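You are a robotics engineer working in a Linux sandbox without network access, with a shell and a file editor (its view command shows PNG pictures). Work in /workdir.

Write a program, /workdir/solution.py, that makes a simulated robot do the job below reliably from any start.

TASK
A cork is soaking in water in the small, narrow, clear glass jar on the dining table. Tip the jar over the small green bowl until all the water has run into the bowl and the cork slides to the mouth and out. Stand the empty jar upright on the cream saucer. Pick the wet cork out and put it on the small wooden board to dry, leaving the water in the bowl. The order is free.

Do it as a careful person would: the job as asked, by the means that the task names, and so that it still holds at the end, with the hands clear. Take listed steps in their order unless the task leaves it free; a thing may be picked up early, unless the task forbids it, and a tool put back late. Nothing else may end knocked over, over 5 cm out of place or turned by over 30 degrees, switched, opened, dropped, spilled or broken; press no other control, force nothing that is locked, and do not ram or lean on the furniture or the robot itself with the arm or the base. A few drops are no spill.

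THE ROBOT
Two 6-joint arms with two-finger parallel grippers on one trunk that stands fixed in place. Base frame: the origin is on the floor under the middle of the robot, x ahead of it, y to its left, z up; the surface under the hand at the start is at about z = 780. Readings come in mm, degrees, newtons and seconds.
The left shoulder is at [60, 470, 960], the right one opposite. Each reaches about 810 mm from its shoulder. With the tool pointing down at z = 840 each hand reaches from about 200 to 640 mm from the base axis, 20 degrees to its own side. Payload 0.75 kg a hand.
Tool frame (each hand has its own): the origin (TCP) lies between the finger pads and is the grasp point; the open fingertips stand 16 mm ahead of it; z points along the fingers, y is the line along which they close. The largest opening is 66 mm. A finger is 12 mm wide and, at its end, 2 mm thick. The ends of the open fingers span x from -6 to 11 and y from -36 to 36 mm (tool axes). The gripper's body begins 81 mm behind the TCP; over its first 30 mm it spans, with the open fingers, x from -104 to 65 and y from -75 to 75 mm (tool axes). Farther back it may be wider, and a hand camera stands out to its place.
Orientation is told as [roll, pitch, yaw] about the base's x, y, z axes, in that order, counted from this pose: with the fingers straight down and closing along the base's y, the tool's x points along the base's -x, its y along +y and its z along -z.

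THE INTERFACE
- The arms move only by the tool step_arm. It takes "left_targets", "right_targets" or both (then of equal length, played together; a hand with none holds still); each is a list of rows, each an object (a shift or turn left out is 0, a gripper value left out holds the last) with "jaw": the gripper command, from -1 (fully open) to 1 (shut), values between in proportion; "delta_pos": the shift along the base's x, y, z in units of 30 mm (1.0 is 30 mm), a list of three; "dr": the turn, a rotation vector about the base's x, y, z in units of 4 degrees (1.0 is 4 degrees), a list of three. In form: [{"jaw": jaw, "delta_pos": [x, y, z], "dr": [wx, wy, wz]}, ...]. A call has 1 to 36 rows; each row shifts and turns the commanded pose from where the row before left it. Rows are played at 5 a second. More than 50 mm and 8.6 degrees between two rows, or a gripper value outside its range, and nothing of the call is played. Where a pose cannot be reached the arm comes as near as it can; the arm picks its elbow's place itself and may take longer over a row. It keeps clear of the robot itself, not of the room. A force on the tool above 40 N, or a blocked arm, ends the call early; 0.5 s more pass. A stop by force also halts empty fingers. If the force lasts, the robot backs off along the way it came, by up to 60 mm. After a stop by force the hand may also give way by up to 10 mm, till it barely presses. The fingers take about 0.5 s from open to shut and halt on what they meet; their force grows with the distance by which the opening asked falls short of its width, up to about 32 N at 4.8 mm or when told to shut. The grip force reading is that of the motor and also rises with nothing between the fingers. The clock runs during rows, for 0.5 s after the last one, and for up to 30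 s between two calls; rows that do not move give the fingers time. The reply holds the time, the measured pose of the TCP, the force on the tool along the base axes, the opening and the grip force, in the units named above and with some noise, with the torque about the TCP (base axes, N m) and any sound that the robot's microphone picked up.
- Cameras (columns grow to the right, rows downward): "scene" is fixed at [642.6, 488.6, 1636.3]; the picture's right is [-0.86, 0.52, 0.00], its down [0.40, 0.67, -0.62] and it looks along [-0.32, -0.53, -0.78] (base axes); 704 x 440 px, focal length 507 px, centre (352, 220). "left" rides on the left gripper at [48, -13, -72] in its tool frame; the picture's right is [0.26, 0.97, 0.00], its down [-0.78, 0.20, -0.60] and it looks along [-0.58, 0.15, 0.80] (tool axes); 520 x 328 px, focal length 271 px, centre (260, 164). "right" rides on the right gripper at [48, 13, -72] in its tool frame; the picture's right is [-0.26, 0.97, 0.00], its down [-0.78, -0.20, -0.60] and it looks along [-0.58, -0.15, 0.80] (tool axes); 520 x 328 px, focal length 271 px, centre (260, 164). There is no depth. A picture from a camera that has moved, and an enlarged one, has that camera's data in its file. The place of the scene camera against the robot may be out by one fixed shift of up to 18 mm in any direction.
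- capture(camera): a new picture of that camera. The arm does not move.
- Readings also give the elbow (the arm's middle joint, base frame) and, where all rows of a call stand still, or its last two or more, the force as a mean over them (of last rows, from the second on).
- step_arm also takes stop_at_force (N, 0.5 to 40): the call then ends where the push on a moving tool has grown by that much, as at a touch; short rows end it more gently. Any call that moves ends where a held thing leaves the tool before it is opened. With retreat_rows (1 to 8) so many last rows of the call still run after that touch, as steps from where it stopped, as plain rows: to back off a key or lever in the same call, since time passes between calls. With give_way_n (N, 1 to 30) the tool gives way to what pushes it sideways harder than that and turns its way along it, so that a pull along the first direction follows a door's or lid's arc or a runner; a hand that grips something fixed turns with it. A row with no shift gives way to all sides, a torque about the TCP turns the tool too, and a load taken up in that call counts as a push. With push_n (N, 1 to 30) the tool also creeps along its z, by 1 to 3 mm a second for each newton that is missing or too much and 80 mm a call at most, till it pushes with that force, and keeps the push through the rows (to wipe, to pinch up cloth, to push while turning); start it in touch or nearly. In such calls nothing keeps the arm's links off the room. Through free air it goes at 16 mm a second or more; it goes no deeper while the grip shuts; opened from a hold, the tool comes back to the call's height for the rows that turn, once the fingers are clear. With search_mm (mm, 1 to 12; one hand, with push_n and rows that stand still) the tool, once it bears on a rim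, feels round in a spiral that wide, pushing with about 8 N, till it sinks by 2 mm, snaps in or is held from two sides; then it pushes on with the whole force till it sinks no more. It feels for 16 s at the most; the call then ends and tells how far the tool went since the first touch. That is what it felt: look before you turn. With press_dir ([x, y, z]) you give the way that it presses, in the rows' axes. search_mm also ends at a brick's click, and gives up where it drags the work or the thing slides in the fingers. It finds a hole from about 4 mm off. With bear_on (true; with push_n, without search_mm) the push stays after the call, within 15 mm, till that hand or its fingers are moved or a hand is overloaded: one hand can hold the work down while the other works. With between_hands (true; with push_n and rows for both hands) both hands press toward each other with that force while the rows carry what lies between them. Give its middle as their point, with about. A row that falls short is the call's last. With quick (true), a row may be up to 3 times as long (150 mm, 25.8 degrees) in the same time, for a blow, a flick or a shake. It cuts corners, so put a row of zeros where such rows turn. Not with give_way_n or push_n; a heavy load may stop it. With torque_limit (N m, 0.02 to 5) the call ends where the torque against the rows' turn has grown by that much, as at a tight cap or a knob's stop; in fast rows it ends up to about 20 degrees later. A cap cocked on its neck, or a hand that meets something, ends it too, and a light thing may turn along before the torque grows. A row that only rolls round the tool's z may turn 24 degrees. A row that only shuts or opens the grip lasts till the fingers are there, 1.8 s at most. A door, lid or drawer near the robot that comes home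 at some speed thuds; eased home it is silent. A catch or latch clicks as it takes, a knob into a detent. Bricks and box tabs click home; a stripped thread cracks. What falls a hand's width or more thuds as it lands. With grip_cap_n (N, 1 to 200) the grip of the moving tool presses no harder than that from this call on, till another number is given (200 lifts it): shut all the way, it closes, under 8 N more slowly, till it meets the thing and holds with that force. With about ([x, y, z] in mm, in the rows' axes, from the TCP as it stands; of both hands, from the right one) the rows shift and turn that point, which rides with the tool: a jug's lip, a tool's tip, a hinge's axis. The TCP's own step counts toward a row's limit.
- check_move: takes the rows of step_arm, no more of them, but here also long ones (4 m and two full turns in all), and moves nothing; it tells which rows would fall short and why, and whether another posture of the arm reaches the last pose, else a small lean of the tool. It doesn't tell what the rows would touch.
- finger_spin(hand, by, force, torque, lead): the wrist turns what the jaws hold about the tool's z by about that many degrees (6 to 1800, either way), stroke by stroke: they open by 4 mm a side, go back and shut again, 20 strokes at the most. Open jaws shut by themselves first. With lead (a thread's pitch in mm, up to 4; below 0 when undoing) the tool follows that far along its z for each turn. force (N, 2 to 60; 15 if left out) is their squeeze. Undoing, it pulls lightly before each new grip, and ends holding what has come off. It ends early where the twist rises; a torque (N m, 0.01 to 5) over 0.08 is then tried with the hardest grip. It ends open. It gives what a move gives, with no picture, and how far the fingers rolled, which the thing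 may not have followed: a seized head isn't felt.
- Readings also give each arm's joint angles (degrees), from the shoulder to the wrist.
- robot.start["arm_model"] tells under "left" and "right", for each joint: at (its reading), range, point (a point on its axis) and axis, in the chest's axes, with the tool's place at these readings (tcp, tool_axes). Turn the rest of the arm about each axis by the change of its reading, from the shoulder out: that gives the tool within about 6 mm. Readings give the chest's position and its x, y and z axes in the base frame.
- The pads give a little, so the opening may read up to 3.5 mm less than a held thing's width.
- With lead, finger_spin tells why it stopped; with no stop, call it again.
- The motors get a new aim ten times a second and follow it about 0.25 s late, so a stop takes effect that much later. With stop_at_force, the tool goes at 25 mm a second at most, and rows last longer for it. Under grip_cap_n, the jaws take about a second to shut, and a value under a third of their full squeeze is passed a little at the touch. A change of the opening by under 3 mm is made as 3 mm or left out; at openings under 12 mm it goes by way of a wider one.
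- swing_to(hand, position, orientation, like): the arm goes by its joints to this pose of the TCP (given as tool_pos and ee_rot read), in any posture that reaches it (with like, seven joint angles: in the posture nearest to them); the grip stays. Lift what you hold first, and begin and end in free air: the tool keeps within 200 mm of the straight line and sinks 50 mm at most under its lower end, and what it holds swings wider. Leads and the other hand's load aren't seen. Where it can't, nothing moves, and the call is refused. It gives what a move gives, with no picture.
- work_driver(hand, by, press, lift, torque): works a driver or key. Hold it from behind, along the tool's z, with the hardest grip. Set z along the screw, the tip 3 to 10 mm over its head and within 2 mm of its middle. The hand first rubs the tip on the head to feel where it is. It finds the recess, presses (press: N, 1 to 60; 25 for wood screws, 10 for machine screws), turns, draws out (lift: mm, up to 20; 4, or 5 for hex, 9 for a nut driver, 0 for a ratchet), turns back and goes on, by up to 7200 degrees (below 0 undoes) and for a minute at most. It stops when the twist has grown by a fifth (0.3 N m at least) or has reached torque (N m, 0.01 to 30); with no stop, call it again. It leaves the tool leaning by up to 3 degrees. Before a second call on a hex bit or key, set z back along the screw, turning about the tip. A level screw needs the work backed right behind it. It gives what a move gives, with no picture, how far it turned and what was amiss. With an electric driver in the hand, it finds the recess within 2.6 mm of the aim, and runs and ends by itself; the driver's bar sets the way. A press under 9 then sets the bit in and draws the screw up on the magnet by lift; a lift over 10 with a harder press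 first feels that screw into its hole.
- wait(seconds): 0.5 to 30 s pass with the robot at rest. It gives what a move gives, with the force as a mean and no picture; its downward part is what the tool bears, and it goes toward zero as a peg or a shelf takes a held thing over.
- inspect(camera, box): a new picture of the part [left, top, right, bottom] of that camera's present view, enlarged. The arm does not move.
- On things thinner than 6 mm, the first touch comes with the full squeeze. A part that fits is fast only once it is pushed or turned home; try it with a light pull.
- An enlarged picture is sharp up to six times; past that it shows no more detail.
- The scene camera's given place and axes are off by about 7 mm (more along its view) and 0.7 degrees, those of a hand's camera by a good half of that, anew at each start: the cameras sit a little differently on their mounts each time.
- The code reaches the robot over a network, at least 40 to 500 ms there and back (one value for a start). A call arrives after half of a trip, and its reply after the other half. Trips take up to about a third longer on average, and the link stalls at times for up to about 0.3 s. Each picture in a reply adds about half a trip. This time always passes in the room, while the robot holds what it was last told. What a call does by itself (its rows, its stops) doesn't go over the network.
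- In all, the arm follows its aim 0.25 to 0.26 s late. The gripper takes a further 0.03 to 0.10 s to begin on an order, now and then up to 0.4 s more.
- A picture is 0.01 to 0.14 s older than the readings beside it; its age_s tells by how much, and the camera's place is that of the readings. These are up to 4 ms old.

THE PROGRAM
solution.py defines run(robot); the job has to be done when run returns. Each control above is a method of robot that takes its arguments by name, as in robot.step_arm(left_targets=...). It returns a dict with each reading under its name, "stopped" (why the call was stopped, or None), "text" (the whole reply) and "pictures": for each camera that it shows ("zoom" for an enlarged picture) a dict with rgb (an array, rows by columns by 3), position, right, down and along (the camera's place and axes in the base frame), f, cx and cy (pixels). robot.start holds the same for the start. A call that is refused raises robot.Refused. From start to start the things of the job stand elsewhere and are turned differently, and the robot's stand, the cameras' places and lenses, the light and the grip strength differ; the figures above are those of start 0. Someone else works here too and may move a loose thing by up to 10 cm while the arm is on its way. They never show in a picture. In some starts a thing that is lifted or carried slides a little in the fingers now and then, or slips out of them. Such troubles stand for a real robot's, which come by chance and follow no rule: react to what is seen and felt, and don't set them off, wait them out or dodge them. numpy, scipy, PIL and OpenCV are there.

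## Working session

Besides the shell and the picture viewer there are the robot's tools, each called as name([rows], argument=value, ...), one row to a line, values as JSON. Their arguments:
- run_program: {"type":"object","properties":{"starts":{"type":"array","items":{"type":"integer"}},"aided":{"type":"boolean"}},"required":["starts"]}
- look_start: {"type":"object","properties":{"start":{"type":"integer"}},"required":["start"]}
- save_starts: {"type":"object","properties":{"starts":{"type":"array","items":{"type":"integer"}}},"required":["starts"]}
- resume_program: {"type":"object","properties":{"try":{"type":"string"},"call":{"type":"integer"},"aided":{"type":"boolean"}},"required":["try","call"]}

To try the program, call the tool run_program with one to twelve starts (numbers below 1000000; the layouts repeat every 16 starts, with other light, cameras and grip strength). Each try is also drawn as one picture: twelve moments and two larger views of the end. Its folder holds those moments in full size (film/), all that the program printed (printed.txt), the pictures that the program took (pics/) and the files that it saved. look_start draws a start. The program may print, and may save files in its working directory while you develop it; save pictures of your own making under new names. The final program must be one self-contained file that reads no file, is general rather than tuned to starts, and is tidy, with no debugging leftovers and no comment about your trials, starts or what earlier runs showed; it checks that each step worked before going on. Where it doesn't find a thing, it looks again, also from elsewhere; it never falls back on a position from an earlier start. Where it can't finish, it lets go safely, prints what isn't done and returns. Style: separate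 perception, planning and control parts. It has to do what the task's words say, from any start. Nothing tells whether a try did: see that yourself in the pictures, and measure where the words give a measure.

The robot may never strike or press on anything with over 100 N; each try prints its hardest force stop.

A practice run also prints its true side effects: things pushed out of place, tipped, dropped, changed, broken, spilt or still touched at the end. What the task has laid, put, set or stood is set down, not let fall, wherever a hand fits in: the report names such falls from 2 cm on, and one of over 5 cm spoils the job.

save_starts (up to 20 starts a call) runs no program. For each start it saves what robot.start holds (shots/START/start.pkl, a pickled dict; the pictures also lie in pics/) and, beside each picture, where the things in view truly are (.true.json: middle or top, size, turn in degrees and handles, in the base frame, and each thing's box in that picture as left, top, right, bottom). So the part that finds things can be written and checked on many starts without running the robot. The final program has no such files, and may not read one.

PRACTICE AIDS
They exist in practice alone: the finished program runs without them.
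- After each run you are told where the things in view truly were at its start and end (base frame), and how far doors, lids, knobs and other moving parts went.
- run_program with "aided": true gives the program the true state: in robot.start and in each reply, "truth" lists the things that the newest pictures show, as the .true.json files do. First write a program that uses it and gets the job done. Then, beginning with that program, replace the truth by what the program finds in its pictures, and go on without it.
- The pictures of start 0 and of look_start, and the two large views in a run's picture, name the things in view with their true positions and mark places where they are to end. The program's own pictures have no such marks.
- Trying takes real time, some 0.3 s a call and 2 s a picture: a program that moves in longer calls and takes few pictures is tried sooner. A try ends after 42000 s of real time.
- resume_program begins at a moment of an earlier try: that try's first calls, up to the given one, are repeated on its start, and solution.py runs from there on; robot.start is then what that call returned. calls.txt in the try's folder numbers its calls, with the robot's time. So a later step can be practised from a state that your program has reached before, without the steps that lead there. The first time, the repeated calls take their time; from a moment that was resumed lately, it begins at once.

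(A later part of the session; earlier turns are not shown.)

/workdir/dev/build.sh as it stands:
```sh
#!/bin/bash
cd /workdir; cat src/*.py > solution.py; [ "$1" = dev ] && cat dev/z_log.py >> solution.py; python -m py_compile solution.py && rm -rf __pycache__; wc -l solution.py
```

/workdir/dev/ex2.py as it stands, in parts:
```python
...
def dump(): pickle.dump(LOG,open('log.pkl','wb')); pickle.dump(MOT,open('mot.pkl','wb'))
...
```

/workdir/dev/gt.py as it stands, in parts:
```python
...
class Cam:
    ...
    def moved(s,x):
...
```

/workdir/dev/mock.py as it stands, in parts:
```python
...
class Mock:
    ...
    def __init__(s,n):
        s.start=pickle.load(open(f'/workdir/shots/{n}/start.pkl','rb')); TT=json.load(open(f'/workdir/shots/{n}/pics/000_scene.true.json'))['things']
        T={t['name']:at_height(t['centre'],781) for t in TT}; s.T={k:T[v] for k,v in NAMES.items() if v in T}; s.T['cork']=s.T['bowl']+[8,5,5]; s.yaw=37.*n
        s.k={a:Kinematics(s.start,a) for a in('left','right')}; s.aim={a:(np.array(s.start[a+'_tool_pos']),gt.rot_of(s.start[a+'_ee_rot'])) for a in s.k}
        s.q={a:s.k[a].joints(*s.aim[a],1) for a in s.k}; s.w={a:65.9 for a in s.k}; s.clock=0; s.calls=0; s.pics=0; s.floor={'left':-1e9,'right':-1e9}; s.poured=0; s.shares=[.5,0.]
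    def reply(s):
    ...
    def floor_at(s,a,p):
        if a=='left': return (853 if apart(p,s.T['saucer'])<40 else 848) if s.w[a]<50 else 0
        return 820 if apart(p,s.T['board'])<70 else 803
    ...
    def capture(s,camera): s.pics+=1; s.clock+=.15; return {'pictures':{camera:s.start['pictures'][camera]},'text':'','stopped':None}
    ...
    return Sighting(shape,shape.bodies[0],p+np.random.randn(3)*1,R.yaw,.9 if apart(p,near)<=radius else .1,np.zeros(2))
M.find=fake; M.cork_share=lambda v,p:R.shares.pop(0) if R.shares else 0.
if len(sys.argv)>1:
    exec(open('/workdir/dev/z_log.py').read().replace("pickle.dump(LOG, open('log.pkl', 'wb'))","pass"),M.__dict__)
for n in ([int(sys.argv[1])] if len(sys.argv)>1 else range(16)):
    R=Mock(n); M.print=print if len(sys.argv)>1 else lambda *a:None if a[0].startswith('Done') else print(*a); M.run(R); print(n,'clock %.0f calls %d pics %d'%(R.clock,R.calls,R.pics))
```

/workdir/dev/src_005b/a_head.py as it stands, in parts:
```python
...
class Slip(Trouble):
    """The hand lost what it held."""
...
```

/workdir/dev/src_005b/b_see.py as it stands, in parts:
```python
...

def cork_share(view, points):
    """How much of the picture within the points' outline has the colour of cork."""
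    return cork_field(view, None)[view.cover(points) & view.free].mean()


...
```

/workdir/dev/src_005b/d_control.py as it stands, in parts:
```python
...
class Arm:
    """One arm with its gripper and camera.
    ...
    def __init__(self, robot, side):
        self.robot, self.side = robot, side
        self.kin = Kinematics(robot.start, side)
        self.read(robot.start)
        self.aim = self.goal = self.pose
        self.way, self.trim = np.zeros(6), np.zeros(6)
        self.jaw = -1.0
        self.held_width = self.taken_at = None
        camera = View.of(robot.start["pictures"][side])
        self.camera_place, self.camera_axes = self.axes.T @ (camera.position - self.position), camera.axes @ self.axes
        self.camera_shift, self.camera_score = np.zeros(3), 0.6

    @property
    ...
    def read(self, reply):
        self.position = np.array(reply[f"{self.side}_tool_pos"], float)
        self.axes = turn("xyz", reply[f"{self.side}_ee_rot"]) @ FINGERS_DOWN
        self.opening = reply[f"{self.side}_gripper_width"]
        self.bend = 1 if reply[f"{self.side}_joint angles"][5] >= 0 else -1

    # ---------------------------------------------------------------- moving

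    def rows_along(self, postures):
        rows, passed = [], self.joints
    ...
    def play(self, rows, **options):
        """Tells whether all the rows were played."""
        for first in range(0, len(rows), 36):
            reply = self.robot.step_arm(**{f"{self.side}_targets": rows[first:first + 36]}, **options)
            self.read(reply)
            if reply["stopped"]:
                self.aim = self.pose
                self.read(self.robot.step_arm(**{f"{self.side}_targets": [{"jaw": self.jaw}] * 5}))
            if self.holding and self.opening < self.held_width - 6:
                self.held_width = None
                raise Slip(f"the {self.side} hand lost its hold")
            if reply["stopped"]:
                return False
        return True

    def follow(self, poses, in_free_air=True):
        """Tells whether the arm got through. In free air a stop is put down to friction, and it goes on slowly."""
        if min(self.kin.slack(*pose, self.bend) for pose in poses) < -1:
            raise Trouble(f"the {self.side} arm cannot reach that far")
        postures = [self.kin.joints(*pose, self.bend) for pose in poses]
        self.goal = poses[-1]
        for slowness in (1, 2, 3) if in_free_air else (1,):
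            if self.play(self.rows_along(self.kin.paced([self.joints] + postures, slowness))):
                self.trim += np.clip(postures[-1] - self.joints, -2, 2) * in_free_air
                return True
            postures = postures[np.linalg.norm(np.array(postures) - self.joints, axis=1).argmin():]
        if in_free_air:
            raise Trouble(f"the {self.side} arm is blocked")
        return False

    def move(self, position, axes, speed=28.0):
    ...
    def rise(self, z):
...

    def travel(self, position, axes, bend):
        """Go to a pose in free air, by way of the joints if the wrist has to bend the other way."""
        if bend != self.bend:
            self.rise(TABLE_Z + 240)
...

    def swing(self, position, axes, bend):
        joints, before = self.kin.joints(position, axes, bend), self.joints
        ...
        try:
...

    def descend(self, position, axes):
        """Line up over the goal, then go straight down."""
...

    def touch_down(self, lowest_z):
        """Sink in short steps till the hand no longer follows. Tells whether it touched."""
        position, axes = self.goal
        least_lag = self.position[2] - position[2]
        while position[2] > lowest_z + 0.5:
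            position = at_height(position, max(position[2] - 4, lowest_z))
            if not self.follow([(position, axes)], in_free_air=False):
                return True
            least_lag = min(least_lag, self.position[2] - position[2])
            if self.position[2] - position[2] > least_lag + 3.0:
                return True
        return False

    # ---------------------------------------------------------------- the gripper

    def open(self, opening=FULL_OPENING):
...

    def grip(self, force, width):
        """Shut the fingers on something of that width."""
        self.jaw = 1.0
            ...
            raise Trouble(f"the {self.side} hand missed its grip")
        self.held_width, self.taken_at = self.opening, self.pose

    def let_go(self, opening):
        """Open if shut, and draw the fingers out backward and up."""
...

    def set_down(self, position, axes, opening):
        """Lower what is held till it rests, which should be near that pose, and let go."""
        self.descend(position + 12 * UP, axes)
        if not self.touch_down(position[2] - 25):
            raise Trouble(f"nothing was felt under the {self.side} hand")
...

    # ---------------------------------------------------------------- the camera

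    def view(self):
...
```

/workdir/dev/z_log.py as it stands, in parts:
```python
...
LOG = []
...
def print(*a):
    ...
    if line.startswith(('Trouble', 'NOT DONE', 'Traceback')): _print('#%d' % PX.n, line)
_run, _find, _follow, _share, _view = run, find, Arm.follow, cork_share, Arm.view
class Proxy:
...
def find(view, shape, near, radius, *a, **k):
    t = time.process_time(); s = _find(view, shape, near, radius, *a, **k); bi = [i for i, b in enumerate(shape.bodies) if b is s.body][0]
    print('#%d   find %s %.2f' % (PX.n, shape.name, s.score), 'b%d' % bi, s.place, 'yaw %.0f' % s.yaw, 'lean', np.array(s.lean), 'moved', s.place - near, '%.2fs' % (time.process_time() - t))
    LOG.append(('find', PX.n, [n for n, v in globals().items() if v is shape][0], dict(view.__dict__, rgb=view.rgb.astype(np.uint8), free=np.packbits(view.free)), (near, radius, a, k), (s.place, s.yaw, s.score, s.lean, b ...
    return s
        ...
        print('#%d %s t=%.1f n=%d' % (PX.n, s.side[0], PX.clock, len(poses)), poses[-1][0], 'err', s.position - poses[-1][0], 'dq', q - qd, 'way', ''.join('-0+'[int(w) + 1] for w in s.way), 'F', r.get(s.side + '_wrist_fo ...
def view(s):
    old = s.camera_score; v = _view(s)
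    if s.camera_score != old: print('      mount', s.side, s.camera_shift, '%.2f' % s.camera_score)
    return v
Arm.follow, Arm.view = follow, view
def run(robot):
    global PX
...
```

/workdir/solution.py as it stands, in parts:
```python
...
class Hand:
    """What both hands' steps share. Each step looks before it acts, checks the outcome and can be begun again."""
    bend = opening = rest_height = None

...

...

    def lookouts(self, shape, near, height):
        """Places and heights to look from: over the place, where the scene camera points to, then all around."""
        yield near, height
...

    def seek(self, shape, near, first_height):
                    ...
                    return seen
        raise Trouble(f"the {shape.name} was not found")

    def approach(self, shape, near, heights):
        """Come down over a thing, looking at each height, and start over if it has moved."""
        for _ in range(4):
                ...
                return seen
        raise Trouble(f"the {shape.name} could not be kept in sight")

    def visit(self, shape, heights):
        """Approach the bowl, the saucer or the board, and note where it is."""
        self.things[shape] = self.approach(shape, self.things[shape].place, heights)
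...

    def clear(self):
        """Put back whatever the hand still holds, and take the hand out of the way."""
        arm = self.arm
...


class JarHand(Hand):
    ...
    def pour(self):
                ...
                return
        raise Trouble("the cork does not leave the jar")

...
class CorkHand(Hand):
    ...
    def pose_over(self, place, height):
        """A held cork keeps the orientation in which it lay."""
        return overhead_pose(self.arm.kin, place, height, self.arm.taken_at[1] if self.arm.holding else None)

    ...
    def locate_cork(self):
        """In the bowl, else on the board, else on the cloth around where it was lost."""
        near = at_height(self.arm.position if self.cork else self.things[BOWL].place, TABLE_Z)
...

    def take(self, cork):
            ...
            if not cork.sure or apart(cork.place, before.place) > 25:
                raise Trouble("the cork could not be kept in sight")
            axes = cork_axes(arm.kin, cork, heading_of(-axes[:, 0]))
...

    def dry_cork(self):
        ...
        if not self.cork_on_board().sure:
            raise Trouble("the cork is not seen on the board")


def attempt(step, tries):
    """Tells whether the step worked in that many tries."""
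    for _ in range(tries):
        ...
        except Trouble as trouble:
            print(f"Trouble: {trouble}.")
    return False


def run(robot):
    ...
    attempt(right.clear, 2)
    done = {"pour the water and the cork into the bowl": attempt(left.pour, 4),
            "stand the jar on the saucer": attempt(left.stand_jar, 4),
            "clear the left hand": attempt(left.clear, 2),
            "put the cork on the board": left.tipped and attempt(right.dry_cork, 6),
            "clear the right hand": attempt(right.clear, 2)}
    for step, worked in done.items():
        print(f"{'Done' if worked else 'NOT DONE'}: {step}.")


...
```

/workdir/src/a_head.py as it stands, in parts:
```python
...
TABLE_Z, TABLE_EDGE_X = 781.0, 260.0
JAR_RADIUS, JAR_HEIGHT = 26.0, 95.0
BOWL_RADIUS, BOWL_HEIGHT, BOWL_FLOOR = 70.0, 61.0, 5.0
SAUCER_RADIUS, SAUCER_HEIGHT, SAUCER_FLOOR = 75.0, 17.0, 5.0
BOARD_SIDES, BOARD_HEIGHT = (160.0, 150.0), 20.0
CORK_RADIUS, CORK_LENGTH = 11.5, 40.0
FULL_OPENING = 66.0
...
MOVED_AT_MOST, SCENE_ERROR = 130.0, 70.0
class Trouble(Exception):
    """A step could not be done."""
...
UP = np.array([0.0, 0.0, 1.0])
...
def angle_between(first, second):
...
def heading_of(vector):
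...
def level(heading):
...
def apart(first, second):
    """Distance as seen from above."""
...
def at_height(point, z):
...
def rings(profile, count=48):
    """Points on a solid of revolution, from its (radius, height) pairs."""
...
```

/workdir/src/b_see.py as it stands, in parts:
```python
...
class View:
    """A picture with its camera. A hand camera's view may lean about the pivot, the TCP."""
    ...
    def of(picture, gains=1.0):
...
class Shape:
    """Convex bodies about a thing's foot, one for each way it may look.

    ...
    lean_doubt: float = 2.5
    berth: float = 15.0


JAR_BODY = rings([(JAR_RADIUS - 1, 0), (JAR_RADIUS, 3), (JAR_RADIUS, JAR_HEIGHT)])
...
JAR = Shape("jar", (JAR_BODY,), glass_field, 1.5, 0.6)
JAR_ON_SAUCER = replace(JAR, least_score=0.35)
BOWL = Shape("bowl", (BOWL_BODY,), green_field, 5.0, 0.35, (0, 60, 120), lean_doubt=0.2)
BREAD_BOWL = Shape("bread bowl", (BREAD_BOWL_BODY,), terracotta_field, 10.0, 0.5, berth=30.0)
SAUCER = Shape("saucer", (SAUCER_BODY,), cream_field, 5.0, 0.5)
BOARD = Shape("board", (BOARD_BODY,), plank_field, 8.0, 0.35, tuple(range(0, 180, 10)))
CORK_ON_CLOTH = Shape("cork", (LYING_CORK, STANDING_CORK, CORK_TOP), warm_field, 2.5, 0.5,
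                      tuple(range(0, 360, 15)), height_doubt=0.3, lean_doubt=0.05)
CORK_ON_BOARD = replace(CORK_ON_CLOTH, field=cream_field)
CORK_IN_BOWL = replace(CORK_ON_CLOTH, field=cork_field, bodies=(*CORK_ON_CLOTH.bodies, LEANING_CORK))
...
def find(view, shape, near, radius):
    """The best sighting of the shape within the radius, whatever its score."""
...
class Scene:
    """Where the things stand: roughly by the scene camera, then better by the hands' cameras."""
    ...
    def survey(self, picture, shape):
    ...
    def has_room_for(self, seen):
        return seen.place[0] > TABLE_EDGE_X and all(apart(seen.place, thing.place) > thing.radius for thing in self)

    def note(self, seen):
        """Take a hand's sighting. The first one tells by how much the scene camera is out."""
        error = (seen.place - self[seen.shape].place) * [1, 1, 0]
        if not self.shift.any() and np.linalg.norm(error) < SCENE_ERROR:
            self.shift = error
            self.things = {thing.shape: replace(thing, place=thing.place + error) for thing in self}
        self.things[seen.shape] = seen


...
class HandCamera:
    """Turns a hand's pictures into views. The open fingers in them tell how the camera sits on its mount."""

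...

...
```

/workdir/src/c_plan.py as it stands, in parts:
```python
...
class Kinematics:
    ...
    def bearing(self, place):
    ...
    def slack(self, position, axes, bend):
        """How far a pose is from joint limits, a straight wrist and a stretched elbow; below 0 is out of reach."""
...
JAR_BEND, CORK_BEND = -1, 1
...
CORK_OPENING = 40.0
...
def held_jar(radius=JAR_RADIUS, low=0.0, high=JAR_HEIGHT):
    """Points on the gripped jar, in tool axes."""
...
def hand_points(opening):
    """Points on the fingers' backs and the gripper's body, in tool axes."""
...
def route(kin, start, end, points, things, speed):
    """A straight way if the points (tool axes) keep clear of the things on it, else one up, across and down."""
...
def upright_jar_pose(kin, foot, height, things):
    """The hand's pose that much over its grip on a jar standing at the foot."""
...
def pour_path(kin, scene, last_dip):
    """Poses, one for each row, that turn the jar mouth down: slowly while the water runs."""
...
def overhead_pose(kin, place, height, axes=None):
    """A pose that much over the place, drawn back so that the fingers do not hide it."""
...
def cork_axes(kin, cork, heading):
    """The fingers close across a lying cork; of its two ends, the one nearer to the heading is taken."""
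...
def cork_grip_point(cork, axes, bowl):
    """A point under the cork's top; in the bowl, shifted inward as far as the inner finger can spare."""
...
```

```bash
cd /workdir; python - <<'EOF'
p='src/d_control.py'; s=open(p).read()
s=s.replace('''        self.held_width = self.taken_at = None
        camera = View.of(robot.start["pictures"][side])
        self.camera_place, self.camera_axes = self.axes.T @ (camera.position - self.position), camera.axes @ self.axes
        self.camera_shift, self.camera_score = np.zeros(3), 0.6
''','''        self.held_width = self.load = self.taken_at = self.last_held_at = None
        self.camera = HandCamera(robot.start["pictures"][side], self.position, self.axes, self.opening)
''')
s=s.replace('''        self.bend = 1 if reply[f"{self.side}_joint angles"][5] >= 0 else -1
''','''        self.bend = 1 if reply[f"{self.side}_joint angles"][5] >= 0 else -1

    def view(self):
        return self.camera.view(self.robot.capture(camera=self.side)["pictures"][self.side], self.opening)
''')
s=s.replace('''            if self.holding and self.opening < self.held_width - 6:
                self.held_width = None
                raise Slip(f"the {self.side} hand lost its hold")
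''','''            if self.holding:
                self.last_held_at = self.position
                if self.opening < self.held_width - 6:
                    self.held_width = None
                    raise Trouble(f"the {self.side} hand lost its hold")
''')
a=s.index('    def travel('); b=s.index('    def swing(')
s=s[:a]+'''    def travel(self, position, axes, bend, things):
        """Go to a pose clear of the things, by way of the joints if the wrist has to bend the other way."""
        if bend != self.bend:
            self.rise(TABLE_Z + 240)
            self.swing(at_height(position, max(position[2], TABLE_Z + 240)), axes, bend)
        self.rise(position[2] - 50)
        if np.linalg.norm(position - self.position) + angle_between(self.axes, axes) > 12:
            points = np.vstack([hand_points(self.opening)] + [self.load] * self.holding)
            self.follow(route(self.kin, self.pose, (position, axes), points, things, 16.0 if self.holding else 28.0))

'''+s[b:]
a=s.index('    def touch_down('); b=s.index('    # ---------------------------------------------------------------- the gripper')
s=s[:a]+'''    def touch_down(self, lowest_z):
        """Sink in short steps till the hand no longer follows. Tells whether it touched."""
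        position, axes = self.goal
        least_lag = 5.0
        while True:
            lag = self.position[2] - position[2]
            least_lag = min(least_lag, lag)
            if lag > least_lag + 3.0 or position[2] < lowest_z + 0.5:
                return lag > least_lag + 3.0
            above, position = position, at_height(position, max(position[2] - 4, lowest_z))
            if not self.follow([((above + position) / 2, axes), (position, axes)], in_free_air=False):
                return True

'''+s[b:]
s=s.replace('''    def grip(self, force, width):
        """Shut the fingers on something of that width."""''','''    def grip(self, thing, width, force):
        """Shut the fingers on a thing of that width."""''')
s=s.replace('''        self.held_width, self.taken_at = self.opening, self.pose
''','''        self.held_width, self.taken_at = self.opening, self.pose
        self.load = (thing.points() - self.position) @ self.axes
''')
s=s.replace("self.descend(position + 12 * UP, axes)\n        if not self.touch_down(position[2] - 25)","self.descend(position + 18 * UP, axes)\n        if not self.touch_down(position[2] - 25)")
a=s.index('\n    # ---------------------------------------------------------------- the camera')
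s=s[:a]
open(p,'w').write(s)
EOF
cat > src/e_job.py <<'EOF'


# ======================================================================== the job

LOOKOUT_HEIGHT = 200.0
LAST_DIPS = (6.0, -5.0, -12.0)


class Hand:
    """What both hands' steps share. Each step looks before it acts, checks the outcome and can be begun again."""
    bend = opening = rest_height = None

    def __init__(self, robot, side, scene):
        self.robot, self.arm, self.scene = robot, Arm(robot, side), scene

    def pose_over(self, place, height):
        raise NotImplementedError

    def go(self, position, axes):
        self.arm.travel(position, axes, self.bend, self.scene)

    def lookouts(self, shape, near, height):
        """Places and heights to look from: over the place, where the scene camera points to, then all around."""
        yield near, height
        if height < LOOKOUT_HEIGHT - 30:
            yield near, LOOKOUT_HEIGHT
        if shape in self.scene.things:
            seen = self.scene.survey(self.robot.capture(camera="scene")["pictures"]["scene"], shape)
            if seen.sure:
                yield seen.place, LOOKOUT_HEIGHT
        for radius in (90, 220):
            for heading in range(0, 360, 60):
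                place = near + radius * level(heading)
                if place[0] > TABLE_EDGE_X:
                    yield place, LOOKOUT_HEIGHT

    def seek(self, shape, near, first_height):
        for place, height in self.lookouts(shape, near, first_height):
            pose = self.pose_over(place, height)
            if self.arm.kin.slack(*pose, self.bend) > 0:
                self.go(*pose)
                seen = find(self.arm.view(), shape, place, MOVED_AT_MOST)
                if seen.sure and self.scene.has_room_for(seen):
                    return seen
        raise Trouble(f"the {shape.name} was not found")

    def approach(self, shape, near, heights):
        """Come down over a thing, looking at each height, and start over if it has moved."""
        for _ in range(4):
            seen = self.seek(shape, at_height(near, TABLE_Z), heights[0])
            for height in heights[1:]:
                self.arm.move(*self.pose_over(seen.place, height))
                closer = find(self.arm.view(), shape, seen.place, MOVED_AT_MOST)
                if not closer.sure or apart(closer.place, seen.place) > 25:
                    near = closer.place if closer.sure else seen.place
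                    break
                seen = closer
            else:
                return seen
        raise Trouble(f"the {shape.name} could not be kept in sight")

    def visit(self, shape, heights):
        """Approach the bowl, the saucer or the board, and note where it is."""
        self.scene.note(self.approach(shape, self.scene[shape].place, heights))
        return self.scene[shape]

    def clear(self):
        """Put back whatever the hand still holds, and take the hand out of the way."""
        arm = self.arm
        if arm.holding:
            position, axes = arm.taken_at
            self.go(position + 90 * UP, axes)
            arm.set_down(position, axes, self.opening)
        arm.let_go(self.opening)
        rest = at_height(arm.kin.shoulder + 440 * level(-12 * arm.kin.mirror), TABLE_Z)
        self.go(*self.pose_over(rest, self.rest_height))


class JarHand(Hand):
    bend, opening, rest_height = JAR_BEND, FULL_OPENING, 200.0

    def __init__(self, robot, side, scene):
        super().__init__(robot, side, scene)
        self.pours = 0

    def pose_over(self, place, height):
        return upright_jar_pose(self.arm.kin, place, height, self.scene)

    def hold_jar(self):
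        arm = self.arm
        if not arm.holding:
            arm.let_go(self.opening)
            near = arm.last_held_at
            if near is None:
                near = (self.visit(BOWL, (150,)).place + self.scene[SAUCER].place) / 2
            on_saucer = apart(near, self.scene[SAUCER].place) < SAUCER_RADIUS
            jar = self.approach(JAR_ON_SAUCER if on_saucer else JAR, near, (180, 105, 60))
            arm.descend(*self.pose_over(jar.place, 0))
            arm.grip(jar, 2 * JAR_RADIUS, 30)
        arm.rise(arm.taken_at[0][2] + 30)
        arm.view()

    def face_bowl(self, last_dip):
        """Bring the jar beside the bowl, see that the bowl is where it was, and give the path for the pour."""
        for _ in range(4):
            before = self.scene[BOWL].place
            self.go(*pour_path(self.arm.kin, self.scene, last_dip)[0])
            bowl = find(self.arm.view(), BOWL, before, MOVED_AT_MOST)
            if not bowl.sure:
                self.visit(BOWL, (120,))
            else:
                self.scene.note(bowl)
            if apart(self.scene[BOWL].place, before) < 20:
                return pour_path(self.arm.kin, self.scene, last_dip)
        raise Trouble("the bowl could not be kept in sight")

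    def cork_in_jar(self):
        """Look through the jar with the saucer behind it."""
        self.visit(SAUCER, (50,))
        view = self.arm.view()
        return share(view, cork_field, held_jar(JAR_RADIUS - 5, 5, 40) @ self.arm.axes.T + view.pivot) > 0.15

    def empty_jar(self):
        self.hold_jar()
        while not self.pours or self.cork_in_jar():
            if self.pours == len(LAST_DIPS):
                raise Trouble("the cork does not leave the jar")
            path = self.face_bowl(LAST_DIPS[self.pours])
            self.go(*path[0])
            self.arm.follow(path + path[-1:] * 9)
            self.pours += 1
            self.arm.follow([(position + 6 * UP, axes) for position, axes in path[:14:-2] + path[14::-1]])
            self.arm.view()

    def stand_jar(self):
        self.hold_jar()
        floor = self.visit(SAUCER, (50, 45)).place + SAUCER_FLOOR * UP
        self.arm.set_down(*self.pose_over(floor, 0), self.opening)
        jar = find(self.arm.view(), JAR_ON_SAUCER, floor, 40)
        if not jar.sure or apart(jar.place, floor) > 25:
            raise Trouble("the jar is not seen standing in the middle of the saucer")
        self.scene.note(jar)


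class CorkHand(Hand):
    bend, opening, rest_height = CORK_BEND, CORK_OPENING, 260.0

    def __init__(self, robot, side, scene):
        super().__init__(robot, side, scene)
        self.cork = None

    def pose_over(self, place, height):
        """A held cork keeps the orientation in which it lay."""
        return overhead_pose(self.arm.kin, place, height, self.arm.taken_at[1] if self.arm.holding else None)

    def cork_in_bowl(self):
        floor = self.visit(BOWL, (190, 125)).place + BOWL_FLOOR * UP
        return find(self.arm.view(), CORK_IN_BOWL, floor, 50)

    def cork_on_board(self):
        top = self.visit(BOARD, (190,)).place + BOARD_HEIGHT * UP
        return find(self.arm.view(), CORK_ON_BOARD, top, 70)

    def locate_cork(self):
        """In the bowl, else on the board, else on the cloth around where it was lost."""
        on_board, in_bowl = self.cork_on_board(), self.cork_in_bowl()
        if in_bowl.sure or on_board.sure:
            return in_bowl if in_bowl.sure else on_board
        near = self.arm.last_held_at if self.cork else self.scene[BOWL].place
        return self.seek(CORK_ON_CLOTH, at_height(near, TABLE_Z), LOOKOUT_HEIGHT)

    def take(self, cork):
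        arm = self.arm
        axes = cork_axes(arm.kin, cork, arm.kin.bearing(cork.place))
        for height in (80, 33):
            arm.move(*overhead_pose(arm.kin, cork.place, cork.height + height, axes))
            shape = cork.shape if height > 50 else replace(cork.shape, bodies=(cork.body,))
            closer = find(arm.view(), shape, cork.place, 40)
            if not closer.sure or apart(closer.place, cork.place) > 25:
                raise Trouble("the cork could not be kept in sight")
            cork = replace(closer, shape=cork.shape)
            axes = cork_axes(arm.kin, cork, heading_of(-axes[:, 0]))
            arm.open(self.opening)
        self.cork = cork
        point = cork_grip_point(cork, axes, self.scene[BOWL])
        arm.descend(point + 16 * UP, axes)
        if arm.touch_down(point[2]):
            arm.follow([(at_height(point, arm.position[2]), axes)], in_free_air=False)
        arm.grip(cork, 2 * CORK_RADIUS, 15)

    def board_top(self):
        """Bring the cork over the board, and see that the board is still there."""
        top = self.scene[BOARD].place + BOARD_HEIGHT * UP
        self.go(*self.pose_over(top, 80))
        if share(self.arm.view(), plank_field, top + rings([(50, 0)])) > 0.6:
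            return top
        return self.visit(BOARD, (LOOKOUT_HEIGHT,)).place + BOARD_HEIGHT * UP

    def dry_cork(self):
        arm = self.arm
        if not arm.holding:
            arm.let_go(self.opening)
            arm.open()
            self.take(self.locate_cork())
        arm.rise(TABLE_Z + 105)
        position, axes = arm.taken_at
        arm.set_down(self.board_top() + (position[2] - self.cork.place[2]) * UP, axes, self.opening)
        arm.open()
        if not self.cork_on_board().sure:
            raise Trouble("the cork is not seen on the board")


def attempt(step, tries):
    """Tells whether the step worked in that many tries."""
    for _ in range(tries):
        try:
            step()
            return True
        except Trouble as trouble:
            print(f"Trouble: {trouble}.")
    return False


def run(robot):
    scene = Scene(robot.start["pictures"]["scene"])
    left, right = JarHand(robot, "left", scene), CorkHand(robot, "right", scene)
    attempt(right.clear, 2)
    done = {"pour the water and the cork into the bowl": attempt(left.empty_jar, 7),
            "stand the jar on the saucer": attempt(left.stand_jar, 5),
            "clear the left hand": attempt(left.clear, 2),
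            "put the cork on the board": left.pours > 0 and attempt(right.dry_cork, 7),
            "clear the right hand": attempt(right.clear, 2)}
    for step, worked in done.items():
        print(f"{'Done' if worked else 'NOT DONE'}: {step}.")
EOF
python - <<'EOF'
p='/workdir/src/b_see.py'; s=open(p).read()
s=s.replace('''        return seen.place[0] > TABLE_EDGE_X and all(apart(seen.place, thing.place) > thing.radius for thing in self)
''','''        others = [thing for thing in self if thing.shape not in (seen.shape, seen.shape.support)]
        return seen.place[0] > TABLE_EDGE_X and all(apart(seen.place, thing.place) > thing.radius for thing in others)
''')
s=s.replace('''        error = (seen.place - self[seen.shape].place) * [1, 1, 0]
        if not self.shift.any() and np.linalg.norm(error) < SCENE_ERROR:
            self.shift = error
            self.things = {thing.shape: replace(thing, place=thing.place + error) for thing in self}
''','''        if not self.shift.any() and seen.shape in self.things:
            error = (seen.place - self[seen.shape].place) * [1, 1, 0]
            self.shift = error * (np.linalg.norm(error) < SCENE_ERROR)
            self.things = {thing.shape: replace(thing, place=thing.place + self.shift) for thing in self}
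''')
s=s.replace('''    berth: float = 15.0
''','''    berth: float = 15.0
    support: "Shape" = None
''')
s=s.replace('''JAR_ON_SAUCER = replace(JAR, least_score=0.35)
''','')
s=s.replace('''BOARD = Shape("board"''','''JAR_ON_SAUCER = replace(JAR, least_score=0.35, support=SAUCER)
BOARD = Shape("board"''')
open(p,'w').write(s)

p='/workdir/dev/z_log.py'; s=open(p).read()
s=s.replace("_run, _find, _follow, _share, _view = run, find, Arm.follow, cork_share, Arm.view","_run, _find, _follow, _share, _view = run, find, Arm.follow, share, Arm.view")
s=s.replace("bi = [i for i, b in enumerate(shape.bodies) if b is s.body][0]","full = shape if any(v is shape for v in globals().values()) else [v for v in globals().values() if isinstance(v, Shape) and v.field is shape.field and v.name == shape.name][0]; bi = [i for i, b in enumerate(full.bodies) if b is s.body][0]")
s=s.replace("[n for n, v in globals().items() if v is shape][0]","[n for n, v in globals().items() if v is full][0]")
s=s.replace("dict(view.__dict__, rgb=view.rgb.astype(np.uint8), free=np.packbits(view.free))","pack(view)")
a=s.index("def cork_share"); b=s.index("def follow")
s=s[:a]+'''def pack(view): return dict(view.__dict__, rgb=view.rgb.astype(np.float16), free=np.packbits(view.free))
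def share(view, field, points):
    x = _share(view, field, points); print('#%d   share %s %.3f' % (PX.n, field.__name__, x))
    LOG.append(('share', PX.n, field.__name__, points, x)); return x
'''+s[b:]
a=s.index("def view(s)"); b=s.index("Arm.follow, Arm.view = ")
s=s[:a]+'''def view(s):
    old = s.camera.shift; v = _view(s)
    if np.linalg.norm(s.camera.shift - old) > .5: print('      mount', s.side, s.camera.shift)
    LOG.append(('view', PX.n, s.side, pack(v), s.pose, s.opening, s.holding))
    return v
'''+s[b:]
s=s.replace("pack(view), (near, radius","pack(view) if view.pivot is None else None, (near, radius")
open(p,'w').write(s)

p='/workdir/dev/mock.py'; s=open(p).read()
s=s.replace("M.find=fake; M.cork_share=lambda v,p:R.shares.pop(0) if R.shares else 0.","M.find=fake; M.share=lambda v,f,p:1. if f is plank_field else 0.; M.mount_shift=lambda *a:np.zeros(3)")
s=s.replace("s.T['cork']=s.T['bowl']+[8,5,5];","s.T['cork']=s.T['bowl']+[8,5,5]; s.T['bread bowl']=s.T['jar']+[334,-94,0];")
s=s.replace("853 if apart(p,s.T['saucer'])<40 else 848","851 if apart(p,s.T['saucer'])<40 else 846")
s=s.replace("""replace("pickle.dump(LOG, open('log.pkl', 'wb'))","pass")""","""replace("pickle.dump(LOG, open('log.pkl', 'wb')); open('log.txt', 'w').write","_print")""")
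s=s.replace("M.print=print if len(sys.argv)>1 else","M.print=M.print if len(sys.argv)>1 else")
open(p,'w').write(s)
EOF
cd dev; python mock.py; python mock.py 0 | cut -c1-150
```

```text
0 clock 116 calls 59 pics 23
1 clock 112 calls 57 pics 23
2 clock 115 calls 58 pics 23
3 clock 119 calls 58 pics 23
4 clock 116 calls 57 pics 23
5 clock 115 calls 58 pics 23
6 clock 113 calls 58 pics 23
7 clock 114 calls 57 pics 23
8 clock 119 calls 57 pics 23
9 clock 120 calls 58 pics 23
10 clock 112 calls 56 pics 23
11 clock 115 calls 59 pics 23
12 clock 112 calls 55 pics 23
13 clock 118 calls 57 pics 23
14 clock 119 calls 60 pics 23
15 clock 112 calls 56 pics 23
#0   find bowl 0.90 b0 [402.9 -69.2 780. ] yaw 0 lean [0. 0.] moved [-47.1 -69.2  -1. ] 0.00s
#0   find saucer 0.90 b0 [467.7 230.9 780.7] yaw 0 lean [0. 0.] moved [ 17.7 230.9  -0.3] 0.00s
#0   find board 0.90 b0 [ 470.5 -282.1  781.5] yaw 0 lean [0. 0.] moved [  20.5 -282.1    0.5] 0.00s
#0   find bread bowl 0.90 b0 [804.3 -24.  781.6] yaw 0 lean [0. 0.] moved [354.3 -24.    0.6] 0.00s
#1 r t=3.3 n=12 [ 412.  -395.1 1041. ] err [-0.4 -0.3 -9.8] dq [ 0.   1.2  0.4 -0.1  0.1  0.1] way -+-+-- F [0. 0. 0.] w 66.0
#3 l t=7.8 n=1 [402.9 -69.2 996. ] err [-0.1  0.4  2.3] dq [ 0.  -0.2  0.   0.1 -0.1 -0.1] way +++-++ F [0. 0. 0.] w 66.0
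#4   find bowl 0.90 b0 [401.6 -70.3 779.9] yaw 0 lean [0. 0.] moved [-1.4 -1.1 -1.1] 0.00s
#5 l t=10.0 n=6 [ 433.9   79.7 1026. ] err [0.  0.6 3.4] dq [-0.  -0.4 -0.   0.   0.  -0. ] way --+-++ F [0. 0. 0.] w 66.0
#6   find jar 0.90 b0 [470.1  70.8 782.1] yaw 0 lean [0. 0.] moved [36.1 -8.9  1.1] 0.00s
#7 l t=11.9 n=4 [470.1  70.8 952.1] err [-0.2  0.3  1.4] dq [-0.  -0.2  0.1 -0.   0.   0. ] way -+--++ F [0. 0. 0.] w 66.0
#8   find jar 0.90 b0 [469.7  70.9 781.6] yaw 0 lean [0. 0.] moved [-0.4  0.1 -0.4] 0.00s
#9 l t=13.3 n=2 [469.7  70.9 906.6] err [ 0.4 -0.1  0.5] dq [-0.   0.  -0.1  0.   0.  -0. ] way -++-++ F [0. 0. 0.] w 66.0
#10   find jar 0.90 b0 [470.2  70.9 779.6] yaw 0 lean [0. 0.] moved [ 0.4 -0.1 -2.1] 0.00s
#11 l t=15.8 n=7 [470.2  70.9 844.6] err [-0.5 -0.5 -0.3] dq [ 0.  -0.   0.   0.   0.2 -0. ] way -++--+ F [0. 0. 0.] w 66.0
#12 jaw 47 0 [469.6  70.4 846. ]
#13 l t=18.4 n=2 [469.6  70.4 876. ] err [-0.4  0.4 -2.3] dq [ 0.   0.2  0.1 -0.2 -0.   0.2] way ---++- F [0. 0. 0.] w 47
#15 l t=20.4 n=5 [396.3  61.6 901. ] err [ 0.5 -0.   0.4] dq [-0.  -0.  -0.1  0.2  0.  -0.2] way +-+-++ F [0. 0. 0.] w 47
#16   find bowl 0.90 b0 [400.7 -69.7 783.1] yaw 0 lean [0. 0.] moved [-0.9  0.6  3.2] 0.00s
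#17 jaw 47 0 [421.5 -69.4 910.9]
#18 l t=32.8 n=53 [404.3 -71.9 925.2] err [-0.2 -0.3  1.6] dq [ 0.  -0.2  0.   0.   0.2  0.2] way +++--- F [0. 0. 0.] w 47
#19 l t=40.5 n=30 [395.5  62.2 907. ] err [-0.5 -0.2 -1.8] dq [ 0.1  0.2 -0.   0.  -0.  -0.2] way --+--+ F [0. 0. 0.] w 47
#21 l t=44.0 n=12 [466.3 229.8 896. ] err [ 0.1 -0.3  0.1] dq [ 0.   0.  -0.  -0.2  0.   0. ] way --++-+ F [0. 0. 0.] w 47
#22   find saucer 0.90 b0 [470.4 229.1 780.9] yaw 0 lean [0. 0.] moved [ 4.1 -0.7 -0.1] 0.00s
#23   share cork_field 0.000
#25   find saucer 0.90 b0 [470.5 228.9 779. ] yaw 0 lean [0. 0.] moved [ 0.2 -0.1 -2. ] 0.00s
#26 l t=45.7 n=1 [470.5 228.9 889. ] err [-0.3  0.4  1. ] dq [ 0.  -0.2  0.1  0.2  0.  -0. ] way -+---+ F [0. 0. 0.] w 47
#27   find saucer 0.90 b0 [471.4 230.8 780.9] yaw 0 lean [0. 0.] moved [0.9 1.9 1.9] 0.00s
#28 l t=47.3 n=3 [471.4 230.8 868.9] err [ 0.4 -0.3  0.4] dq [-0.   0.  -0.1 -0.   0.   0. ] way -++--+ F [0. 0. 0.] w 47
#29 l t=48.6 n=2 [471.4 230.8 864.9] err [ 0.4 -0.3  0.4] dq [-0.   0.  -0.1 -0.  -0.   0. ] way -++--+ F [0. 0. 0.] w 47
#30 l t=49.9 n=2 [471.4 230.8 860.9] err [ 0.4 -0.3  0.4] dq [-0.   0.  -0.1 -0.  -0.   0. ] way -++--+ F [0. 0. 0.] w 47
#31 l t=51.2 n=2 [471.4 230.8 856.9] err [ 0.4 -0.3  0.4] dq [-0.   0.  -0.1 -0.  -0.   0. ] way -++--+ F [0. 0. 0.] w 47
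#32 l t=52.5 n=2 [471.4 230.8 852.9] err [ 0.4 -0.3  0.4] dq [-0.   0.  -0.1 -0.  -0.   0. ] way -++--+ F [0. 0. 0.] w 47
#33 l t=53.8 n=2 [471.4 230.8 848.9] err [ 0.4 -0.3  2.1] dq [-0.  -0.3 -0.1  0.4  0.2 -0.5] way -++--+ F [0. 0. 0.] w 47
#34 l t=55.1 n=2 [471.4 230.8 844.9] err [ 0.4 -0.3  6.1] dq [-0.  -1.  -0.1  1.4  0.6 -1.6] way -++--+ F [0. 0. 0.] w 47
#35 jaw 66.0 0 [471.8 230.5 845.3]
#36 l t=58.3 n=5 [435.5 237.  886.1] err [ 0.9  0.3 -0.5] dq [-0.1  0.2 -0.1 -0.2 -0.2  0.2] way +-+++- F [0. 0. 0.] w 66.0
#37 l t=60.2 n=5 [436.4 237.4 951. ] err [-0.3  0.3 -0.5] dq [ 0.   0.   0.1 -0.  -0.   0. ] way +--++- F [0. 0. 0.] w 66.0
#38   find jar 0.90 b0 [469.7 229.8 785.3] yaw 0 lean [0. 0.] moved [-1.7 -1.  -0.6] 0.00s
#39 l t=61.9 n=3 [436.1 237.7 996. ] err [-0.1 -0.7 -0. ] dq [-0.   0.   0.   0.   0.2 -0. ] way +--+-- F [0. 0. 0.] w 66.0
#40 l t=64.0 n=6 [ 490.3  378.6 1046. ] err [-0.1 -0.4  0.1] dq [ 0.1 -0.  -0.   0.  -0.  -0. ] way ---+-- F [0. 0. 0.] w 66.0
#41 r t=65.7 n=4 [ 421.8 -304.8  971. ] err [ 0.2 -0.3  0. ] dq [-0.1  0.  -0.   0.   0.   0. ] way ++-+-- F [0. 0. 0.] w 66.0
#42   find board 0.90 b0 [ 470.7 -278.1  780. ] yaw 0 lean [0. 0.] moved [ 1.6  5.2 -1. ] 0.00s
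#43   find cork 0.90 b0 [ 470.7 -280.   802.6] yaw 0 lean [0. 0.] moved [-0.  -1.9  2.6] 0.00s
#44 r t=68.5 n=8 [ 367.  -109.3  971. ] err [0.4 0.6 0. ] dq [ 0.   0.  -0.   0.  -0.2 -0. ] way ++-++- F [0. 0. 0.] w 66.0
#45   find bowl 0.90 b0 [402.2 -70.2 779.8] yaw 0 lean [0. 0.] moved [ 1.5 -0.5 -1.2] 0.00s
#46 r t=70.1 n=3 [385.3 -89.9 904.8] err [-0.9 -0.2  0. ] dq [ 0.1 -0.   0.   0.   0.2 -0. ] way -+-+-- F [0. 0. 0.] w 66.0
#47   find bowl 0.90 b0 [401.  -69.9 780.9] yaw 0 lean [0. 0.] moved [-1.2  0.3  1.1] 0.00s
#48   find cork 0.90 b0 [410.6 -65.5 787. ] yaw 0 lean [0. 0.] moved [9.6 4.4 1.1] 0.00s
#49 r t=73.3 n=9 [393.7 -65.5 889.3] err [0.8 0.2 0. ] dq [-0.1 -0.   0.   0.  -0.2 -0.2] way ++-+++ F [0. 0. 0.] w 66.0
#50   find cork 0.90 b0 [410.2 -64.  785.9] yaw 0 lean [0. 0.] moved [-0.4  1.4 -1.1] 0.00s
#51 jaw 40.0 0 [394.5 -65.3 889.3]
#52 r t=76.1 n=2 [410.2 -64.  841.2] err [-0.9 -0.1  0. ] dq [ 0.1  0.  -0.   0.   0.2  0.2] way -+-+-- F [0. 0. 0.] w 40.0
#53   find cork 0.90 b0 [408.8 -65.7 785.8] yaw 0 lean [0. 0.] moved [-1.4 -1.7 -0.1] 0.00s
#54 r t=77.3 n=1 [406.9 -66.8 838.2] err [ 0.1 -0.1 -1.5] dq [-0.   0.2 -0.1  0.  -0.   0. ] way --++-- F [0. 0. 0.] w 40.0
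#55 r t=78.8 n=3 [406.9 -66.8 813. ] err [0.4 0.3 1.9] dq [-0.  -0.2  0.   0.  -0.  -0. ] way -+++-- F [0. 0. 0.] w 40.0
#56 r t=80.1 n=2 [406.9 -66.8 809. ] err [0.4 0.3 1.9] dq [-0.  -0.2  0.   0.   0.  -0. ] way -+++-- F [0. 0. 0.] w 40.0
#57 r t=81.4 n=2 [406.9 -66.8 805. ] err [0.5 0.3 1.9] dq [-0.  -0.2 -0.   0.   0.  -0. ] way -+++-- F [0. 0. 0.] w 40.0
#58 r t=82.7 n=2 [406.9 -66.8 801. ] err [0.5 0.3 2. ] dq [-0.  -0.2 -0.   0.   0.  -0. ] way -+++-- F [0. 0. 0.] w 40.0
#59 r t=84.0 n=2 [406.9 -66.8 797. ] err [0.5 0.3 6. ] dq [-0.  -0.6 -0.1  0.   0.5 -0. ] way -+++-- F [0. 0. 0.] w 40.0
#60 r t=85.1 n=1 [406.9 -66.8 803. ] err [-0.7 -1.1  0. ] dq [-0.  -0.   0.1  0.   0.3 -0. ] way -++++- F [0. 0. 0.] w 40.0
#61 jaw 21 0 [406.1 -67.8 803. ]
#62 r t=88.5 n=6 [406.1 -67.8 886. ] err [ 0.2  0.2 -0.4] dq [ 0.   0.   0.1  0.  -0.2 -0. ] way ---++- F [0. 0. 0.] w 21
#63 r t=92.2 n=14 [ 462.7 -278.1  880. ] err [-0.5  0.4  0.4] dq [ 0.  -0.  -0.1  0.1  0.2  0. ] way --+--- F [0. 0. 0.] w 21
#64   share plank_field 1.000
#65 r t=93.5 n=1 [ 470.7 -278.1  877.4] err [0.5 0.2 1.2] dq [ 0.  -0.2  0.1 -0.  -0.2  0. ] way -+--+- F [0. 0. 0.] w 21
#66 r t=95.4 n=5 [ 470.7 -278.1  835.2] err [-0.2 -0.1  0.4] dq [-0.  -0.  -0.1  0.   0.2 -0. ] way -++--- F [0. 0. 0.] w 21
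#67 r t=96.7 n=2 [ 470.7 -278.1  831.2] err [-0.2 -0.1  0.4] dq [-0.  -0.  -0.1 -0.   0.2 -0. ] way -++--- F [0. 0. 0.] w 21
#68 r t=98.0 n=2 [ 470.7 -278.1  827.2] err [-0.2 -0.1  0.4] dq [-0.  -0.  -0.1  0.   0.2 -0. ] way -++--- F [0. 0. 0.] w 21
#69 r t=99.3 n=2 [ 470.7 -278.1  823.2] err [-0.2 -0.1  0.4] dq [-0.  -0.  -0.1 -0.   0.2 -0. ] way -++--- F [0. 0. 0.] w 21
#70 r t=100.6 n=2 [ 470.7 -278.1  819.2] err [-0.2 -0.1  0.8] dq [-0.  -0.1 -0.1  0.   0.3 -0. ] way -++--- F [0. 0. 0.] w 21
#71 r t=101.9 n=2 [ 470.7 -278.1  815.2] err [-0.2 -0.1  4.8] dq [-0.  -0.5 -0.2  0.   0.8 -0. ] way -++--- F [0. 0. 0.] w 21
#72 jaw 40.0 0 [ 470.5 -278.2  820. ]
#73 r t=105.1 n=5 [ 470.8 -277.9  880. ] err [-0.2 -0.2 -1.6] dq [-0.   0.2 -0.  -0.   0.  -0. ] way ----+- F [0. 0. 0.] w 40.0
#74 r t=107.0 n=5 [ 470.6 -278.2  951. ] err [ 0. -0.  0.] dq [ 0.  0.  0. -0. -0.  0.] way ----+- F [0. 0. 0.] w 40.0
#75 jaw 66.0 0 [ 470.6 -278.2  951. ]
#76 r t=110.2 n=5 [ 423.6 -300.1  971. ] err [-0.1 -0.5  0.4] dq [ 0.  -0.  -0.1 -0.2  0.2  0. ] way --++-- F [0. 0. 0.] w 66.0
#77   find board 0.90 b0 [ 471.7 -280.4  780.9] yaw 0 lean [0. 0.] moved [ 1.1 -2.4 -0.1] 0.00s
#78   find cork 0.90 b0 [ 469.7 -281.8  800.2] yaw 0 lean [0. 0.] moved [-2.  -1.4 -0.7] 0.00s
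#79 r t=111.8 n=2 [ 423.5 -300.6  991. ] err [ 0.3  0.1 -0.4] dq [ 0.   0.   0.1 -0.  -0.2 -0. ] way ---++- F [0. 0. 0.] w 66.0
#80 r t=113.5 n=4 [ 412.  -395.1 1041. ] err [ 0.  -0.1  0. ] dq [ 0.  0. -0. -0.  0.  0.] way ---++- F [0. 0. 0.] w 66.0
Done: pour the water and the cork into the bowl.
Done: stand the jar on the saucer.
Done: clear the left hand.
Done: put the cork on the board.
Done: clear the right hand.

0 clock 113 calls 57 pics 23
```

```bash
cd /workdir; dev/build.sh dev
```

```text
1154 solution.py
```

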